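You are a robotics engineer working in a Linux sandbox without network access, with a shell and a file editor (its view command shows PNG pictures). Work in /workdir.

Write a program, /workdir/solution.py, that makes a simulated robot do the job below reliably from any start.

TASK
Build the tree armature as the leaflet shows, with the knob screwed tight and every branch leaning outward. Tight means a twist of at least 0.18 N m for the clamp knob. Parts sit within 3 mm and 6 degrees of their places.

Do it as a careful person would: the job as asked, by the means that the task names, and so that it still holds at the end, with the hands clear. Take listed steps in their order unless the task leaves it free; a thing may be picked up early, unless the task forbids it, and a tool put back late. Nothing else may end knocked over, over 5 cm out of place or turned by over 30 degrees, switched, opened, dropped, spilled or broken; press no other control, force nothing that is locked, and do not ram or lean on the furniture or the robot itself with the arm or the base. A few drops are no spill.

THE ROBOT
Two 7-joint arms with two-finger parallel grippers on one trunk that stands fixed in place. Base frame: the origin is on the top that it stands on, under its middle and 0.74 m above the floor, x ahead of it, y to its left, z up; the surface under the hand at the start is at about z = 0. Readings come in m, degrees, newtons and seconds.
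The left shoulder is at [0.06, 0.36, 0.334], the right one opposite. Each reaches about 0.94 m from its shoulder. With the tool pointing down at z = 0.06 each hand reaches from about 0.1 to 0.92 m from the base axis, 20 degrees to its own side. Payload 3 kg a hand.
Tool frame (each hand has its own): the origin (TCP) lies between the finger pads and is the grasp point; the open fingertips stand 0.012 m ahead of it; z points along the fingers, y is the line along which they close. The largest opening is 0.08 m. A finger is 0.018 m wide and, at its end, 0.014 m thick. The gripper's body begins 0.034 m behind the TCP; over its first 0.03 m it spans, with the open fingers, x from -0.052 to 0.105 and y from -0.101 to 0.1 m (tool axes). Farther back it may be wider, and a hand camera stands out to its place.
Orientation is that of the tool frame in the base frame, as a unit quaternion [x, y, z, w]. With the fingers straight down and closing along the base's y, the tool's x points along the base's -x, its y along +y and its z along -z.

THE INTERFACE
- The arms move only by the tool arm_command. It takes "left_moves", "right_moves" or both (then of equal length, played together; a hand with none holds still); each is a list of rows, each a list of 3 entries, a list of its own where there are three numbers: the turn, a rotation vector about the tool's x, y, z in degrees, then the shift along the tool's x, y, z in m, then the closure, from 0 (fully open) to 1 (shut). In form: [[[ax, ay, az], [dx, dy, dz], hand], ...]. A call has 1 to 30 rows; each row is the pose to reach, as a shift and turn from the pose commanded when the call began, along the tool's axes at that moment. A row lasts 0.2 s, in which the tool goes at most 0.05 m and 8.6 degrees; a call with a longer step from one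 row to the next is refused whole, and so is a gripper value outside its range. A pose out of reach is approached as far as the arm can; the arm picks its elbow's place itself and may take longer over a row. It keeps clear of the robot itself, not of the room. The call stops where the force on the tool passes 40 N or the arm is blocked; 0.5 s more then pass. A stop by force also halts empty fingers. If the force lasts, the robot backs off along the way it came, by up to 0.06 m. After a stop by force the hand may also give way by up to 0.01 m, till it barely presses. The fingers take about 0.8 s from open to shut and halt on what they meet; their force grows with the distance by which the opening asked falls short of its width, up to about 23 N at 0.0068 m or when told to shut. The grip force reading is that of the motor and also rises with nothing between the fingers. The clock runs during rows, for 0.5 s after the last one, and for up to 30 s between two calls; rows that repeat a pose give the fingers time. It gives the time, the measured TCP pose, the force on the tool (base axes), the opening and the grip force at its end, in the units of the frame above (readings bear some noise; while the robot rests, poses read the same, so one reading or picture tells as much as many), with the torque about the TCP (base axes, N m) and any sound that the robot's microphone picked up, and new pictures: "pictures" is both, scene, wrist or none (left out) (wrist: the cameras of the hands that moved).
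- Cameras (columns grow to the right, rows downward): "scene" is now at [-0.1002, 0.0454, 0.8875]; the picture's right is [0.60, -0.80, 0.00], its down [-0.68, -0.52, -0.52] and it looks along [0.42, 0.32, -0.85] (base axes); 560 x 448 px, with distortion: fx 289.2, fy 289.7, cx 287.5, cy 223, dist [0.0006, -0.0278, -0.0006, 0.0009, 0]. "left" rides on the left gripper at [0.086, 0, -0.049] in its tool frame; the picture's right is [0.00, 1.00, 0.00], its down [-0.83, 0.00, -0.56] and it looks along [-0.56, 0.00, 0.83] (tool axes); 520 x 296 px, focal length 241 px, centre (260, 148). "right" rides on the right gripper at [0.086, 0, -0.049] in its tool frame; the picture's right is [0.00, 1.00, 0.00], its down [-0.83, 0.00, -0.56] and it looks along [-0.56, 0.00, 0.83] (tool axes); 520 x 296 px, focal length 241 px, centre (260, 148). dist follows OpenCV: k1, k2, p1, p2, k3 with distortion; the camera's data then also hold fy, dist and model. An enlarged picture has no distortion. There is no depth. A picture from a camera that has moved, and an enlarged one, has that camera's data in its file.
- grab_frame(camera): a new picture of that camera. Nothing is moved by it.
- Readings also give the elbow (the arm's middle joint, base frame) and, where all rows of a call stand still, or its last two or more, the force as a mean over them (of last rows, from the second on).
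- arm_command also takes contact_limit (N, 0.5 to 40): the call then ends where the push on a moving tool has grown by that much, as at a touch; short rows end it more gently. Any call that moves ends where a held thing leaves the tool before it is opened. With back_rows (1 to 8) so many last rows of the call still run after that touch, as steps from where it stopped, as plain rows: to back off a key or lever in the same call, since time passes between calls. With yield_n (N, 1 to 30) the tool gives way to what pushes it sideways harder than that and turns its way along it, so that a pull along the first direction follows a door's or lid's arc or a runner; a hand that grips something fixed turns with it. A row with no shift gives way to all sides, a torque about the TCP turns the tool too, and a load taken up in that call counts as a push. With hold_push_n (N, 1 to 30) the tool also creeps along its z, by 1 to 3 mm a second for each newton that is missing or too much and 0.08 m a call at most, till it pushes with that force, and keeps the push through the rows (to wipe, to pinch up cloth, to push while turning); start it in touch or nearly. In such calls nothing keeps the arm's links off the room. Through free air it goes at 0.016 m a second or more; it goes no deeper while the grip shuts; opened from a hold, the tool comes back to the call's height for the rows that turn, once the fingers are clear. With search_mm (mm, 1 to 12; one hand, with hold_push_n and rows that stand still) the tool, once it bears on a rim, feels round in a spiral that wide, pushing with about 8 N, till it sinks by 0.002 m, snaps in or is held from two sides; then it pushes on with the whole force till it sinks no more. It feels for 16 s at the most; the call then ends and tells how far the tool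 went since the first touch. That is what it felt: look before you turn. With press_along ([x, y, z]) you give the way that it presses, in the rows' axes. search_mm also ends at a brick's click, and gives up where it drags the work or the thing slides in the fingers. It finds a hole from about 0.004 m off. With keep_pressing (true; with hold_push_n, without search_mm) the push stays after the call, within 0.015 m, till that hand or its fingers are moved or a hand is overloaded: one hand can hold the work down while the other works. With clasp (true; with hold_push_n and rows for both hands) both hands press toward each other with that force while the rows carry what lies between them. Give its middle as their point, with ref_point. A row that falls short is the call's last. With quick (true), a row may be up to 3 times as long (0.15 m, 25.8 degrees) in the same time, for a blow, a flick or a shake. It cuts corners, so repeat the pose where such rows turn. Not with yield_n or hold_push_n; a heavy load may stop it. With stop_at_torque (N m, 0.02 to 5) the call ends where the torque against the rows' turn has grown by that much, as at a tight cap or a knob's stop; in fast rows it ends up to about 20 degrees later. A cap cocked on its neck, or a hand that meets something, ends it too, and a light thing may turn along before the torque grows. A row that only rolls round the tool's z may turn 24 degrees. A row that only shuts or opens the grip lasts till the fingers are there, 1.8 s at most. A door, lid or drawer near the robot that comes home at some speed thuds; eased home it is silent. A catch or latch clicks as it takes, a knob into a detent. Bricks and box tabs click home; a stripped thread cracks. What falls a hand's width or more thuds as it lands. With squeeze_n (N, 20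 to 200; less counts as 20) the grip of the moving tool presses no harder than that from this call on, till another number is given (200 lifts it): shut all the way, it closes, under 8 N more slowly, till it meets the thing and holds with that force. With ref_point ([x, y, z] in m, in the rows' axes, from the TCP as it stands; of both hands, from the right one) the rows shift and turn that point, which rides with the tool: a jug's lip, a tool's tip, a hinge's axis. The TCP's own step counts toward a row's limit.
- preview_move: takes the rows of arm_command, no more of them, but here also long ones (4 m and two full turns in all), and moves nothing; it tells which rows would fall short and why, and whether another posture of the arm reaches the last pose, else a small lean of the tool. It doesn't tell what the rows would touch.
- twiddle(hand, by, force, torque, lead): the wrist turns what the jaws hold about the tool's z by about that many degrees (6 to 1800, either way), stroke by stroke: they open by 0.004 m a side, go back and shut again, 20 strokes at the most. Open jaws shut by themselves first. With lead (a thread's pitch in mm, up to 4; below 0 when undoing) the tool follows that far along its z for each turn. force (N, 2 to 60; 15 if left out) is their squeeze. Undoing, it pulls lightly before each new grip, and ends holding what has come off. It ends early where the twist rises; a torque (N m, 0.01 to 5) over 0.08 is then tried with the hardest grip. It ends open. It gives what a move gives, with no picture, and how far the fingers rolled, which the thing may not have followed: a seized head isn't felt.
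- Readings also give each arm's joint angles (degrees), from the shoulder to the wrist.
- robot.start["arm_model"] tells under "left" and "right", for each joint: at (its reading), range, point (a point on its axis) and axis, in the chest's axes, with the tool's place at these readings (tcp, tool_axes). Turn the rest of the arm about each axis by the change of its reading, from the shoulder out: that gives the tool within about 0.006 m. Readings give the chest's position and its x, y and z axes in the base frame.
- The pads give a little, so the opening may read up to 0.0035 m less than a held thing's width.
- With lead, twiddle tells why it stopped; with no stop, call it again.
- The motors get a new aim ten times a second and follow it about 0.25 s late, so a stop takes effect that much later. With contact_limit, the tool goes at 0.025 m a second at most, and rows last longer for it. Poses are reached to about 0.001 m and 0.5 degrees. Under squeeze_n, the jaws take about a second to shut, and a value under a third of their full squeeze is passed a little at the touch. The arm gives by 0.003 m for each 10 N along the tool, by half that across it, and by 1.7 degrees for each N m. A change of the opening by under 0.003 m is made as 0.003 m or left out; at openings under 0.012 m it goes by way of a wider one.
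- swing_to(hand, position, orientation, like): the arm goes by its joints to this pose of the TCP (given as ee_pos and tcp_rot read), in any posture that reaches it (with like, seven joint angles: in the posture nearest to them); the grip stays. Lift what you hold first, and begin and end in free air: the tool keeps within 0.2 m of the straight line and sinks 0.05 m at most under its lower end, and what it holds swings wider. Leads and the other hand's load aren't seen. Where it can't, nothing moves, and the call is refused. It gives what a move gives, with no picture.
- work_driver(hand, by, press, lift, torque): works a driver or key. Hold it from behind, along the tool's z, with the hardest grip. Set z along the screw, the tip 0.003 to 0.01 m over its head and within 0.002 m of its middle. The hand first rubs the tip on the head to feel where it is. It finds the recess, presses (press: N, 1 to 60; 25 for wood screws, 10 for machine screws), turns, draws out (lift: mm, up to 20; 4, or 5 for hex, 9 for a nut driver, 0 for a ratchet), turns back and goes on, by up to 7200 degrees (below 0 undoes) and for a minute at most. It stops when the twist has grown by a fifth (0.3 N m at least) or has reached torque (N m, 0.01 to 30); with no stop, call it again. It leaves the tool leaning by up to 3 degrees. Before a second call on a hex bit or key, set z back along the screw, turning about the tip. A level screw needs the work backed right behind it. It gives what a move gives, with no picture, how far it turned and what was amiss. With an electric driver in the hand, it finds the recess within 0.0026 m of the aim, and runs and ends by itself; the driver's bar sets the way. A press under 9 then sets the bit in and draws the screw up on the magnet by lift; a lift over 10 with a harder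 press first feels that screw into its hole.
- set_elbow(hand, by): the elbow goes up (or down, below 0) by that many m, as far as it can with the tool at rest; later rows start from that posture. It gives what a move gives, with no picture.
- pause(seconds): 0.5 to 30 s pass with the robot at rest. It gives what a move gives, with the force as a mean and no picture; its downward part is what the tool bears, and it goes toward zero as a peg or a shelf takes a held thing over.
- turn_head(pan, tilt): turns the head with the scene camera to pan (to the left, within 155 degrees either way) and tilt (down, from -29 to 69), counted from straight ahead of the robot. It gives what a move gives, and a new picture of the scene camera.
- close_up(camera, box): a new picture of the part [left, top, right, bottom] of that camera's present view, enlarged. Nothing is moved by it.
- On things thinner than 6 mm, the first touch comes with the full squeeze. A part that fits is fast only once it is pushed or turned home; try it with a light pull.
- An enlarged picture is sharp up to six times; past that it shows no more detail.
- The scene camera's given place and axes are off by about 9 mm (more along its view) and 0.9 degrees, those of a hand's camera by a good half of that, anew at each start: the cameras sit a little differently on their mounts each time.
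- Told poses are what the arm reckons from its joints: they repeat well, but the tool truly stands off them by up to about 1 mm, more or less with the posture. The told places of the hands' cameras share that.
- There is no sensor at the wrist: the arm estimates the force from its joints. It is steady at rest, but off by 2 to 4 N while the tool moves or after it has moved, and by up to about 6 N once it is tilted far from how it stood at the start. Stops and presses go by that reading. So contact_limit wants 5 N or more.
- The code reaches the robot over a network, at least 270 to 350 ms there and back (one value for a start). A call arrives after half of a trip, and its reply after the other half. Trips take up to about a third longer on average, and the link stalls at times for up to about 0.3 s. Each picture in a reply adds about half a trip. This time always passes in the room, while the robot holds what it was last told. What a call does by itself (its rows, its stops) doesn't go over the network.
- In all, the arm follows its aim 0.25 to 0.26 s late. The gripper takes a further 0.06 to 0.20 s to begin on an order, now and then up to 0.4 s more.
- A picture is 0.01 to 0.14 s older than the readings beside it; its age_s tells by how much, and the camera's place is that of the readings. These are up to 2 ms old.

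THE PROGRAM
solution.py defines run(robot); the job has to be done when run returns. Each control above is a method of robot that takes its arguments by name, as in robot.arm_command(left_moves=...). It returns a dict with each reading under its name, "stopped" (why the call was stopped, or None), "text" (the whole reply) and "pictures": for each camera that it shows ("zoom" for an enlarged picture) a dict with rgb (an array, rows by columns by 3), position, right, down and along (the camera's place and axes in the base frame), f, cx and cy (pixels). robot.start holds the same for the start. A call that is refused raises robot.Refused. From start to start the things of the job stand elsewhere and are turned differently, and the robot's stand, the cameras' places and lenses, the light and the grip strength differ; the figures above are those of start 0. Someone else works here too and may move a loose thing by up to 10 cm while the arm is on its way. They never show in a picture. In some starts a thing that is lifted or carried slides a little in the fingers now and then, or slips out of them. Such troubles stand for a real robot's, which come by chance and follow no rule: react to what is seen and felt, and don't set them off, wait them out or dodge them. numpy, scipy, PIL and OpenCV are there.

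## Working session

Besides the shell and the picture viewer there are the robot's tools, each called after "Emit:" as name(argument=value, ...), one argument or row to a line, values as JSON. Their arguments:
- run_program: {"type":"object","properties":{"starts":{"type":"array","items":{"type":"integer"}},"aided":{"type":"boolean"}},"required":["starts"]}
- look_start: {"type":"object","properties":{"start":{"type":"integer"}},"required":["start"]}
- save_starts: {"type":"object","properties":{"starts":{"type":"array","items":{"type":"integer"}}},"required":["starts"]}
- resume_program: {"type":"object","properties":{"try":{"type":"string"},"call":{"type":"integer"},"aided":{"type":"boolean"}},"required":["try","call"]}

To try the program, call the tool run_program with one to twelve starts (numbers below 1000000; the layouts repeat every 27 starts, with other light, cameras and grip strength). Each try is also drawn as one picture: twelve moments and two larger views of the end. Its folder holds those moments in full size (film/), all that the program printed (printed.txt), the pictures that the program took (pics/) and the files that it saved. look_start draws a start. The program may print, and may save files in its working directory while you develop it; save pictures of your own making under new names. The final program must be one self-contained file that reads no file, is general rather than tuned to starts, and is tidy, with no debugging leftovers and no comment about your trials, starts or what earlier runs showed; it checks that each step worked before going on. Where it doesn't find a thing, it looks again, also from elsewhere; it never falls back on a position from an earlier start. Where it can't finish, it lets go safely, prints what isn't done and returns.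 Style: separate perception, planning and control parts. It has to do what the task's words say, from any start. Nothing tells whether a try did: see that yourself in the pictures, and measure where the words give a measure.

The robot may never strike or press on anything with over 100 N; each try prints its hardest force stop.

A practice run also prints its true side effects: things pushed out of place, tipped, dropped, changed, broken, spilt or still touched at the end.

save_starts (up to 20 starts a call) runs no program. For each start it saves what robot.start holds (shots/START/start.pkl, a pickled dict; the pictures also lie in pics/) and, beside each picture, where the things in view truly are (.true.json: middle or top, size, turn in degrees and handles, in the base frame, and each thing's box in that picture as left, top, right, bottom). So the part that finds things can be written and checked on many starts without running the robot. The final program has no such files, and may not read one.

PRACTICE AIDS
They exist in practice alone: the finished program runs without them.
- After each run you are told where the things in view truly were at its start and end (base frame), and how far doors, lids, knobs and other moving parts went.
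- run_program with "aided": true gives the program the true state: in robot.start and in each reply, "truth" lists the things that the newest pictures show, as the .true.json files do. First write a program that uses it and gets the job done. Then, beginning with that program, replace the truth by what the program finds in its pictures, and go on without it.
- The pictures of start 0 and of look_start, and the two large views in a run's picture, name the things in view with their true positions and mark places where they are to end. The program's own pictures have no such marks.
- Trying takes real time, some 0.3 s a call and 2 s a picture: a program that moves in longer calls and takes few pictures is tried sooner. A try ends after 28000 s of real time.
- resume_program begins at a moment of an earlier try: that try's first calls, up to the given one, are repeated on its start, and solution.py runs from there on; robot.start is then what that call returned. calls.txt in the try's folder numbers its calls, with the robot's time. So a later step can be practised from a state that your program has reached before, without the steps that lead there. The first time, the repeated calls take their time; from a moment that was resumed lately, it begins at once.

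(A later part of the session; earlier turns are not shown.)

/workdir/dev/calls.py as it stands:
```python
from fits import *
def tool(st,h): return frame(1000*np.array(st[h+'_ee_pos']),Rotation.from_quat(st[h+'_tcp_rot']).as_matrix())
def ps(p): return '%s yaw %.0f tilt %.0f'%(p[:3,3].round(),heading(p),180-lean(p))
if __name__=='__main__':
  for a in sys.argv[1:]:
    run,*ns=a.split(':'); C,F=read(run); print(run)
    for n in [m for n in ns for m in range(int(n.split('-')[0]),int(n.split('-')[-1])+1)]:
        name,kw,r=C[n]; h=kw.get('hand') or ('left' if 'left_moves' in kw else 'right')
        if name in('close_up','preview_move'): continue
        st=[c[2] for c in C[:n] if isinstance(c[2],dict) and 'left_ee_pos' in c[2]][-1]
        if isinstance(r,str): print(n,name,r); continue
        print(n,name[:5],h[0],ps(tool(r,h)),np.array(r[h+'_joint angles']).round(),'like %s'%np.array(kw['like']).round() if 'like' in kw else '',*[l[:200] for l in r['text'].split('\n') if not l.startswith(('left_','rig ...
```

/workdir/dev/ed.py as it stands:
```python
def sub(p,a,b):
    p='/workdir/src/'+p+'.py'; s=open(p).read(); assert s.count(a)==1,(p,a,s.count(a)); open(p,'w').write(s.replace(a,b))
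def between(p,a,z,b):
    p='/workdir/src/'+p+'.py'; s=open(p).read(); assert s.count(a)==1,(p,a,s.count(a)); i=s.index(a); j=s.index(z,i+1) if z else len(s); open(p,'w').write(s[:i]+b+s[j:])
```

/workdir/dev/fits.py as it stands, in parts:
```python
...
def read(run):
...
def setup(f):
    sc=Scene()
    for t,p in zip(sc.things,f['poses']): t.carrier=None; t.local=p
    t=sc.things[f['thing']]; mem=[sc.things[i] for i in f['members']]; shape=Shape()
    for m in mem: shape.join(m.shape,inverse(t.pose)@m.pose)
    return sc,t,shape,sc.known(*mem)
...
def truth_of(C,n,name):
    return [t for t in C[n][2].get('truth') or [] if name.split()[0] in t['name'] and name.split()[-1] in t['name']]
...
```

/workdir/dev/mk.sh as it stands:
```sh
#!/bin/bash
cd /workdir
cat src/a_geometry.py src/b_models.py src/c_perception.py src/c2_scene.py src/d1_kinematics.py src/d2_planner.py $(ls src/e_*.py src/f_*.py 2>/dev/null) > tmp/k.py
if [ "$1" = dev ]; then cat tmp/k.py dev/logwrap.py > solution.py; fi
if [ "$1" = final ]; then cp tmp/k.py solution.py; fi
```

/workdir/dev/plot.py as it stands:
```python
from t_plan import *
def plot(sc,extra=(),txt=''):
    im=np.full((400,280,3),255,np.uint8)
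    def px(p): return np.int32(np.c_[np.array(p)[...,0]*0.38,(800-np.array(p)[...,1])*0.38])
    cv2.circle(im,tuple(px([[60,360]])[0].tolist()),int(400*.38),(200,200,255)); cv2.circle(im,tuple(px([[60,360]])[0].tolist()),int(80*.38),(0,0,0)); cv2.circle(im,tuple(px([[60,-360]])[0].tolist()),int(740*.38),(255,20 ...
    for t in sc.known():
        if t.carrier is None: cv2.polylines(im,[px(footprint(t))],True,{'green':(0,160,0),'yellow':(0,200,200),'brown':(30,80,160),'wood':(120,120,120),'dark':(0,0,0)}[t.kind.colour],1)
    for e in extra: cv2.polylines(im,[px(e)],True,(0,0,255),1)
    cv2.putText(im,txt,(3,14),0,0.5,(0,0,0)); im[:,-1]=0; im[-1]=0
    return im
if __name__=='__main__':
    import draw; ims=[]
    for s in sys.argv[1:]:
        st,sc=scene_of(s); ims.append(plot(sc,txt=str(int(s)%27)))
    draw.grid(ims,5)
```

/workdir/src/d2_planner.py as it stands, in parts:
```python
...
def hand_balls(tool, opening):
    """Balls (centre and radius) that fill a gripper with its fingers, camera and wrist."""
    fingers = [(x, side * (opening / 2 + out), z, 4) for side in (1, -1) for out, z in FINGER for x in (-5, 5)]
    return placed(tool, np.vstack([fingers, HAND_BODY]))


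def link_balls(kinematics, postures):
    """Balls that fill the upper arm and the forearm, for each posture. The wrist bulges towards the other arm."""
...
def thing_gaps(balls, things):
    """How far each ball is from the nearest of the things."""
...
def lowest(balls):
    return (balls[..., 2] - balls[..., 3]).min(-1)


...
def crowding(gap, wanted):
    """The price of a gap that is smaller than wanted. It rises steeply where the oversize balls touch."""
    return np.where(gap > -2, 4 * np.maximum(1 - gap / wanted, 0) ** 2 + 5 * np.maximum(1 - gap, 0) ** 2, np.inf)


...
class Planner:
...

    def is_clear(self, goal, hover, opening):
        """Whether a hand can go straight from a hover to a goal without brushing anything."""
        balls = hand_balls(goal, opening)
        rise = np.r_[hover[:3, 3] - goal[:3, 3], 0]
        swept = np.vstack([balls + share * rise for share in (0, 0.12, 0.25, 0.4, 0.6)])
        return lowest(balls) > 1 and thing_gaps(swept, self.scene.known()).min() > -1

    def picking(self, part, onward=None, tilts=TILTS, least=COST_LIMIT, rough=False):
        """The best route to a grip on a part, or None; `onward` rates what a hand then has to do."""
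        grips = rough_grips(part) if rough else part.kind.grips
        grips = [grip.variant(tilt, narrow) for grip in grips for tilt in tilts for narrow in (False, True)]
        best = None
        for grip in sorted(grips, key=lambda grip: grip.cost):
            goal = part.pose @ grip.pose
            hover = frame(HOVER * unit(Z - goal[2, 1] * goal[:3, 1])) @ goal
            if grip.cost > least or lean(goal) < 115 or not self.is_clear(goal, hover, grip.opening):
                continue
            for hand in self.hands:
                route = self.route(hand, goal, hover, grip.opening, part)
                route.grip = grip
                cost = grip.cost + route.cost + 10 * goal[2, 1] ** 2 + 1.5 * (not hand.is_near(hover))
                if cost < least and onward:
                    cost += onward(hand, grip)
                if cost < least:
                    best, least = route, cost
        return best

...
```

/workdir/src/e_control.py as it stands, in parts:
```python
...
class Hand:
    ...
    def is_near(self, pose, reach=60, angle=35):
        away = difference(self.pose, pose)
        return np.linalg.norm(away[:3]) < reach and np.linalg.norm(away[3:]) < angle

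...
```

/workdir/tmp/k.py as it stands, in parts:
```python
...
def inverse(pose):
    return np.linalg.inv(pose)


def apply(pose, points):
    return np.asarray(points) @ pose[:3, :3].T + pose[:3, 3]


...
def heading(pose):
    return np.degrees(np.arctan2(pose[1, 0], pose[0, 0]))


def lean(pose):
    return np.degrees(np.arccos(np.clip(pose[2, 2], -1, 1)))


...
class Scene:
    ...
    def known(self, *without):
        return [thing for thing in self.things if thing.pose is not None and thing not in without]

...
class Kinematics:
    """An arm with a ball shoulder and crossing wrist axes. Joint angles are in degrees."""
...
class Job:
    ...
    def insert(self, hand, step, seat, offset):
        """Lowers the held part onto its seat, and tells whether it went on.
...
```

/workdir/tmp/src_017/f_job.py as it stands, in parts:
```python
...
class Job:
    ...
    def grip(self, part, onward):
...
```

```bash
cd /workdir/dev; cat > /tmp/g.py <<'E'
import sys; sys.path.insert(0,'/workdir/dev')
from calls import *
for a in sys.argv[1:]:
    run,n=a.split(':'); n=int(n); C,F=read(run); name,kw,r=C[n]; h=kw.get('hand') or ('left' if 'left_moves' in kw else 'right')
    K=Kinematics(C[0][2],h); q=np.array(r[h+'_joint angles']); t=tool(r,h)
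    hb=hand_balls(t,1000*r[h+'_grip_width']); lb=link_balls(K,q[None])[0]
    f=[f for f in F if 0<=f['n']<n][-1]; sc,*_=setup(f)
    print(a,ps(t),q,[l for l in r['text'].split('\n') if 'leant' in l or 'stopped' in l], r[h+'_contact_force'], r[h+'_wrist_torque'])
    for nm,b in(('hand',hb),('links',lb)): print('  ',nm,[(x.name,thing_gaps(b,[x]).min().round(1),apply(inverse(t),b[thing_gaps(b,[x]).argmin(),:3]).round()) for x in sc.known() if thing_gaps(b,[x]).min()<15])
E
python /tmp/g.py 021_start94:536; grep -h -B3 "did not get round the four" ../runs/021_start85/trace.txt ../runs/021_start93/trace.txt | cut -c1-220; ls ../runs | grep 012_; python t_mock.py 27 28 29 30 31 32 33 34 35 36 37 38 2>&1 | cut -c1-420
```

```text
021_start94:536 [442. 473.  87.] yaw 166 tilt 15 [-15.3  10.    0.4 147.3 -12.3  36.5 -18.7] ["stopped in row 9 (left hand): the force on the tool changed by as much as was asked; the commanded pose now lies on the row's line, as far along as the tool got"] [1.2, -2.3, 3.0] [0.09, -0.07, 0.15]
   hand [('short branch', np.float64(1.2), array([  5., -21.,   8.]))]
   links []
43 69s FIND [] missing []
49 94s   fit  four-way hub 0.91/500 [-1.2 -0.7 -0.6 -0.  -0.  -0.2] at [401.7  83.1  -0.6] 
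51 102s   feel err [  2.4  -0.6 -10.3   0.    0.2   0. ] at [402.3  82.9  29.9] F [-0.6  0.6  1.6] w 53.9 stopped in row 16 (left hand): the force on the tool changed
51 102s TROUBLE reach the fingers did not get round the four-way hub
--
61 136s   glide err [ 0.6 -0.5  0.2 -0.  -0.   0. ]
66 144s   fit  four-way hub 0.92/489 [ 0.2  0.5 -0.2 -0.  -0.   0.1] at [386.2 170.7  -0.2] 
68 152s   feel err [ 2.8 -0.  -9.7  0.1 -0.1  0. ] at [386.  170.8  29.8] F [1.  0.6 4.7] w 55.4 stopped in row 17 (left hand): the force on the tool changed
68 152s TROUBLE reach the fingers did not get round the four-way hub
012_start27
012_start28
012_start29
012_start31
012_start32
012_start33
012_start34
012_start36
012_start38
012_start39
0 [371.9 128.8]  fou:l15/0.1>0.1 boa:l30/0.0 pos:l15/0.1>0.1 lar:r15/1.0>0.2 med:r30/1.0>0.2 sma:r15/1.0>0.2 fou:l0/0.3>0.1 spa:l30/2.6>0.2 two:r0/1.6>0.0 kno:l15/0.1>0.0 kno:l0/0.0 lon:l18b/2.3>0.1 lon:l12b/1.1>0.5 lon:l3b/2.6>1.5 lon:l3b/0.0>0.0 sho:l3b/2.0>1.3 sho:l18b/0.6>0.1 54s swivel 15
1 [410.8 255. ]  boa:r0/0.4 pos:l0/0.0>0.1 lar:l30/0.4>0.2 med:r30/0.6>0.7 sma:r0/0.1>0.1 fou:r0/0.0>0.1 spa:l45/0.2>0.8 two:l0/0.1>0.0 kno:l60/1.0>0.1 kno:r0/0.0 lon:l3b/3.3>0.0 lon:l12b/1.4>1.1 lon:l3b/2.8>0.5 lon:l3b/1.1>0.0 sho:l3b/2.0>0.2 sho:l18b/0.0>0.1 48s swivel 34
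2 [414.3 186.9]  fou:r0/0.1>0.2 boa:r0/0.5 pos:l0/0.1>0.0 lar:r30/1.5>0.3 med:l0/0.2>0.1 sma:r15/0.1>0.2 fou:l0/0.2>0.2 spa:l30/1.0>0.2 two:r0/0.0>0.0 kno:l45/1.7>0.0 kno:l0/0.0 lon:l12b/1.7>0.5 lon:l18b/2.1>0.1 lon:l3b/2.6>0.0 lon:l3b/0.1>0.8 sho:l18b/3.0>0.5 sho:l18b/0.1>0.1 53s swivel 30
Traceback (most recent call last):
  File "/workdir/dev/t_mock.py", line 21, in <module>
    t0=time.time(); st,sc=scene_of(s); st['pictures']=pickle.load(open('/workdir/shots/3/start.pkl','rb'))['pictures']
                          ~~~~~~~~^^^
  File "/workdir/dev/t_plan.py", line 20, in scene_of
    L=load(f'012_start{s}'); cams,V=views_of(L); sc.calibrate(V)
  File "/workdir/dev/logs.py", line 3, in load
    if not run.startswith('/'): run=sorted(glob.glob(f'/workdir/runs/{run}*'))[0] if not glob.glob(f'/workdir/runs/{run}') else f'/workdir/runs/{run}'
                                    ~~~~~~~~~~~~~~~~~~~~~~~~~~~~~~~~~~~~~~~~~~^^^
IndexError: list index out of range
```

```bash
cd /workdir/dev; grep -c "did not get round" ../runs/01[89]_start*/trace.txt ../runs/020_start*/trace.txt | grep -v ":0"; python /tmp/g.py 021_start85:51 021_start93:68; python calls.py 021_start85:46-52 021_start93:64-69 | cut -c1-200; grep -A12 "did not get round the four" ../runs/021_start85/trace.txt ../runs/021_start93/trace.txt | grep "REACH\|RECOVER\|fit  four" | cut -c1-200; python - <<'E'
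from calls import *
for run,n in (('021_start85',49),('021_start93',66)):
    C,F=read(run); f=[f for f in F if f['n']==n][-1]; print(f['result'][:3,3],heading(f['result']),truth_of(C,n,'four-way hub'))
    for m in range(n,n+22):
        if truth_of(C,m,'four-way hub'): print('  ',m,truth_of(C,m,'four-way hub')[0]['centre'],truth_of(C,m,'four-way hub')[0]['yaw'])
E
```

```text
../runs/018_start4/trace.txt:1
../runs/018_start8/trace.txt:7
../runs/019_start1/trace.txt:8
../runs/020_start64/trace.txt:1
021_start85:51 [402.  83.  30.] yaw -140 tilt 15 [ 36.7  22.6   1.9 141.8  37.8  23.3  42.4] ["stopped in row 16 (left hand): the force on the tool changed by as much as was asked; the commanded pose now lies on the row's line, as far along as the tool got"] [-0.6, 0.6, 1.6] [0.1, -0.04, -0.08]
   hand [('four-way hub', np.float64(4.6), array([ 5., 31.,  8.]))]
   links []
021_start93:68 [386. 171.  30.] yaw 131 tilt 15 [ 29.6  18.3   0.9 148.8 -10.6  27.5  -8.5] ["stopped in row 17 (left hand): the force on the tool changed by as much as was asked; the commanded pose now lies on the row's line, as far along as the tool got"] [1.0, 0.6, 4.7] [-0.07, -0.06, 0.05]
   hand [('four-way hub', np.float64(4.0), array([  5., -32.,   8.]))]
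   links []
021_start85
47 arm_c l [401.  84. 100.] yaw -140 tilt 15 [ 36.  10.   0. 145.  29.  31.  51.] 
48 arm_c l [401.  84. 100.] yaw -140 tilt 15 [ 36.  10.   0. 145.  29.  31.  51.] 
50 arm_c l [402.  83.  99.] yaw -140 tilt 15 [ 36.  11.   1. 145.  29.  31.  51.] 
51 arm_c l [402.  83.  30.] yaw -140 tilt 15 [ 37.  23.   2. 142.  38.  23.  42.]  stopped in row 16 (left hand): the force on the tool changed by as much as was asked; the commanded pose now lies on 
52 arm_c l [401.  83. 110.] yaw -140 tilt 15 [ 39.   9.  -2. 145.  29.  33.  52.] 
021_start93
64 arm_c l [386. 170. 100.] yaw 131 tilt 15 [ 30.   6.   2. 151.  -8.  38. -11.] 
65 arm_c l [386. 170. 100.] yaw 131 tilt 15 [ 30.   6.   2. 151.  -8.  38. -11.] 
67 arm_c l [386. 170. 100.] yaw 131 tilt 15 [ 29.   6.   2. 151.  -8.  38. -11.] 
68 arm_c l [386. 171.  30.] yaw 131 tilt 15 [ 30.  18.   1. 149. -11.  28.  -8.]  stopped in row 17 (left hand): the force on the tool changed by as much as was asked; the commanded pose now lies on t
69 arm_c l [386. 170. 110.] yaw 131 tilt 15 [ 29.   4.   3. 151.  -7.  40. -11.] 
../runs/021_start85/trace.txt-67 126s RECOVER four-way hub 3 [358.4  53.    8.6] lean 0 ['0.81/1550 [358.  53.   9.]', '0.81/1550 [358.  53.   9.]', '0.81/1545 [358.  53.   8.]', '0.80/1550 [358.  53.
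../runs/021_start85/trace.txt-73 154s   fit  four-way hub 0.90/499 [ 0.1  0.2 -0.6 -0.   0.   0.1] at [357.9  53.1  -0.6] 
../runs/021_start85/trace.txt-75 173s REACH four-way hub left tilt 15 yaw 130 cost 0.0 [ 47.4  24.8  -1.2 138.5  -1.1  31.8  -2.4]
../runs/021_start93/trace.txt-84 174s RECOVER four-way hub 3 [313.3 171.5  10. ] lean 0 ['0.85/1489 [313. 172.  10.]', '0.85/1489 [313. 172.  10.]', '0.85/1489 [313. 172.  10.]', '0.85/1489 [313. 172.
../runs/021_start93/trace.txt-90 202s   fit  four-way hub 0.91/489 [-0.1 -0.2 -0.2  0.   0.  -0. ] at [313.8 171.7  -0.2] 
../runs/021_start93/trace.txt-92 221s REACH four-way hub left tilt 15 yaw 131 cost 0.1 [ 35.8  15.6   0.3 158.8  -9.8  20.6  -2.9]
[401.7  83.1  -0.6] 84.86712892407203 [{'name': 'four-way hub', 'centre': [0.402, 0.084, 0.01], 'size': [0.104, 0.104, 0.02], 'yaw': -95.0, 'tilt': 0, 'foot_top_z': [0.0, 0.02]}]
   49 [0.402, 0.084, 0.01] -95.0
   50 [0.402, 0.084, 0.01] -95.0
   51 [0.359, 0.053, 0.01] -95.0
   52 [0.359, 0.053, 0.01] -94.0
   53 [0.359, 0.053, 0.01] -94.0
   54 [0.359, 0.053, 0.01] -94.0
   55 [0.359, 0.053, 0.01] -94.0
   56 [0.359, 0.053, 0.01] -94.0
   57 [0.359, 0.053, 0.01] -94.0
   58 [0.359, 0.053, 0.01] -94.0
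   59 [0.359, 0.053, 0.01] -94.0
   60 [0.359, 0.053, 0.01] -94.0
   61 [0.359, 0.053, 0.01] -94.0
   62 [0.359, 0.053, 0.01] -94.0
   63 [0.359, 0.053, 0.01] -94.0
   64 [0.359, 0.053, 0.01] -94.0
   65 [0.359, 0.053, 0.01] -94.0
   66 [0.359, 0.053, 0.01] -94.0
   67 [0.359, 0.053, 0.01] -94.0
   68 [0.359, 0.053, 0.01] -94.0
   69 [0.359, 0.053, 0.01] -94.0
   70 [0.359, 0.053, 0.01] -94.0
[386.2 170.7  -0.2] -3.8345886356939594 [{'name': 'four-way hub', 'centre': [0.386, 0.17, 0.01], 'size': [0.104, 0.104, 0.02], 'yaw': -94.0, 'tilt': 0, 'foot_top_z': [0.0, 0.02]}]
   66 [0.386, 0.17, 0.01] -94.0
   67 [0.386, 0.17, 0.01] -94.0
   68 [0.314, 0.172, 0.01] -94.0
   69 [0.314, 0.172, 0.01] -94.0
   70 [0.314, 0.172, 0.01] -94.0
   71 [0.314, 0.172, 0.01] -94.0
   72 [0.314, 0.172, 0.01] -94.0
   73 [0.314, 0.172, 0.01] -94.0
   74 [0.314, 0.172, 0.01] -94.0
   75 [0.314, 0.172, 0.01] -94.0
   76 [0.314, 0.172, 0.01] -94.0
   77 [0.314, 0.172, 0.01] -94.0
   78 [0.314, 0.172, 0.01] -94.0
   79 [0.314, 0.172, 0.01] -94.0
   80 [0.314, 0.172, 0.01] -94.0
   81 [0.314, 0.172, 0.01] -94.0
   82 [0.314, 0.172, 0.01] -94.0
   83 [0.314, 0.172, 0.01] -94.0
   84 [0.314, 0.172, 0.01] -94.0
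   85 [0.314, 0.172, 0.01] -94.0
   86 [0.314, 0.172, 0.01] -94.0
   87 [0.314, 0.172, 0.01] -94.0
```

```bash
cd /workdir/dev; python - <<'E'
from ed import *
between('d2_planner','    def is_clear(self','    def picking(','''    def brushing(self, goal, hover, opening):
        """The price of what a hand comes close to on its straight way from a hover to a goal."""
        balls, things = hand_balls(goal, opening), self.scene.known()
        if lowest(balls) < 1 or thing_gaps(balls, things).min() < -1:
            return np.inf
        rise = np.r_[hover[:3, 3] - goal[:3, 3], 0]
        swept = np.vstack([balls + share * rise for share in np.linspace(0, 1, 11)])
        return crowding(thing_gaps(swept, things).min(), 3) / 2

''')
sub('d2_planner','''            if grip.cost > least or lean(goal) < 115 or not self.is_clear(goal, hover, grip.opening):
                continue
            for hand in self.hands:
                route = self.route(hand, goal, hover, grip.opening, part)
                route.grip = grip
                cost = grip.cost + route.cost + 10 * goal[2, 1] ** 2 + 1.5 * (not hand.is_near(hover))
''','''            if grip.cost > least or lean(goal) < 115:
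                continue
            price = grip.cost + 10 * goal[2, 1] ** 2 + self.brushing(goal, hover, grip.opening)
            for hand in self.hands if price < least else ():
                route = self.route(hand, goal, hover, grip.opening, part)
                route.grip = grip
                cost = price + route.cost + 1.5 * (not hand.is_near(hover))
''')
E
./mk.sh; (python t_mock.py 27 28 29 31 32 > /tmp/m1.txt 2>&1 &  python t_mock.py 33 34 36 38 39 > /tmp/m2.txt 2>&1; wait); cat /tmp/m1.txt /tmp/m2.txt | cut -c1-420
```

```text
0 [371.9 128.8]  fou:l15/0.1>0.1 boa:l30/0.0 pos:l15/0.1>0.1 lar:r15/1.0>0.2 med:r30/1.0>0.2 sma:r15/1.0>0.2 fou:l0/0.3>0.1 spa:l30/2.6>0.2 two:r0/1.6>0.0 kno:l15/0.1>0.0 kno:l0/0.0 lon:l18b/2.3>0.1 lon:l12b/1.1>0.5 lon:l3b/2.6>1.5 lon:l3b/0.0>0.0 sho:l3b/2.0>1.3 sho:l18b/0.6>0.1 55s swivel 15
1 [410.8 255. ]  boa:r0/0.4 pos:l0/0.0>0.1 lar:l30/0.4>0.2 med:r30/0.6>0.7 sma:r0/0.1>0.1 fou:r0/0.0>0.1 spa:l45/0.2>0.8 two:l0/0.1>0.0 kno:l60/1.0>0.1 kno:r0/0.0 lon:l18b/2.8>0.1 lon:l12b/1.4>1.1 lon:l33b/1.0>0.4 lon:l3b/1.1>0.0 sho:l3b/2.0>0.2 sho:l18b/0.0>0.1 50s swivel 34
2 [414.3 186.9]  fou:r0/0.1>0.2 boa:r0/0.5 pos:l0/0.1>0.0 lar:r30/1.5>0.3 med:l0/0.2>0.1 sma:r15/0.1>0.2 fou:l0/0.2>0.2 spa:l30/1.0>0.2 two:r0/0.0>0.0 kno:l45/1.7>0.0 kno:l0/0.0 lon:l12b/1.7>0.5 lon:l18b/2.1>0.1 lon:l3b/2.6>0.0 lon:l3b/0.1>0.8 sho:l3b/3.1>1.0 sho:l18b/0.1>0.1 54s swivel 30
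4 [373.4 125. ]  fou:l15/0.3>0.2 boa:r0/0.0 pos:l15/0.0>0.1 lar:r30/0.2>0.1 med:r15/0.9>0.1 sma:r15/3.6>0.2 fou:l15/0.2>0.3 spa:l15/0.3>0.2 two:r0/0.2>0.0 kno:l45/1.7>0.1 kno:l0/0.0 lon:l18b/2.1>0.3 lon:l12b/1.1>2.6 lon:l18b/2.0>0.1 lon:l3b/0.0>0.7 sho:l3b/2.0>2.8 sho:l3b/0.2>1.4 67s swivel 20
5 [403.9 253. ]  sma:r0/0.1>0.2 fou:l15/0.1>0.1 boa:l15/0.6 pos:l0/0.2>0.2 lar:r0/0.1>0.1 med:l15/0.2>0.2 sma:l0/0.0>0.3 fou:l0/0.3>0.3 spa:l30/2.2>0.2 two:r0/0.3>0.0 kno:l15/0.2>0.0 kno:l0/0.0 lon:l18b/2.1>0.0 lon:l12b/1.0>1.2 lon:l12b/1.1>2.2 lon:l3b/0.1>0.0 sho:l3b/1.9>0.9 sho:l18b/0.2>0.1 53s swivel 22
6 [395.2 157. ]  fou:r0/0.0>0.0 boa:r0/0.1 pos:l15/0.1>0.2 lar:l30/0.4>0.2 med:l0/0.4>0.1 sma:l15/0.1>0.2 fou:r0/0.0>0.1 spa:l30/0.4>0.2 two:l0/0.2>0.0 kno:l15/0.4>0.0 kno:l0/0.0 lon:l18b/2.0>0.4 lon:l18b/2.1>0.2 lon:l12b/1.2>0.5 lon:l3b/0.0>0.0 sho:l3b/2.0>0.2 sho:l18b/0.1>0.1 60s swivel 29
7 [402.5 193.4]  fou:r0/0.0>0.4 boa:r0/0.4 pos:l0/0.1>0.0 lar:l30/0.2>0.2 med:r0/0.2>0.1 sma:r15/0.2>0.1 fou:l0/0.2>0.1 spa:l30/2.5>0.2 two:l0/0.0>0.0 kno:l30/1.0>0.1 kno:l0/0.0 lon:l3b/3.3>1.6 lon:l18b/2.0>0.2 lon:l12b/1.3>0.6 lon:l3b/0.1>0.3 sho:l3b/2.1>0.9 sho:l18b/0.1>0.1 70s swivel 44
9 [422.8 253.7]  boa:r0/0.1 pos:l0/0.3>0.0 lar:l30/0.2>0.2 med:r30/0.7>0.5 sma:r0/0.3>0.1 fou:r0/0.1>0.1 spa:l30/0.5>0.2 two:r0/0.1>0.0 kno:l60/0.2>0.0 kno:r0/0.0 lon:l18b/2.7>0.5 lon:l18b/2.0>0.1 lon:l12b/1.3>0.7 lon:l18b/0.1>0.1 sho:l3b/2.0>0.1 sho:l18b/0.7>0.1 51s swivel 29
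11 [373.6 144.3]  fou:l15/0.0>0.1 boa:r0/0.1 pos:l15/0.1>0.1 lar:l30/0.4>0.3 med:r15/0.1>0.1 sma:r15/0.2>0.2 fou:l15/0.1>0.3 spa:l45/0.5>0.7 two:l0/0.3>0.0 kno:l30/0.2>0.2 kno:l0/0.0 lon:l18b/2.0>0.0 lon:l12b/1.1>0.6 lon:l3b/2.6>2.3 lon:l3b/0.7>0.0 sho:l3b/2.0>1.8 sho:l18b/0.2>0.1 72s swivel 40
12 [350.6 111.1]  sma:l30/0.1>0.0 fou:l15/0.1>0.0 boa:l30/0.1 pos:l15/0.0>0.1 lar:r15/0.5>0.2 med:r30/1.0>0.1 sma:l15/0.0>0.2 fou:l0/0.4>0.2 spa:l30/0.8>0.2 two:r0/0.9>0.2 kno:l15/0.1>0.0 kno:l0/0.0 lon:l12b/1.6>0.6 lon:l18b/1.9>0.0 lon:l18b/2.0>0.1 lon:l3b/0.2>1.2 sho:l3b/1.9>0.8 sho:l18b/0.1>0.1 68s swivel 34
```

```bash
cd /workdir; dev/mk.sh dev; cp -r src tmp/src_022; python -c "import solution"
```

```text
(no output)
```

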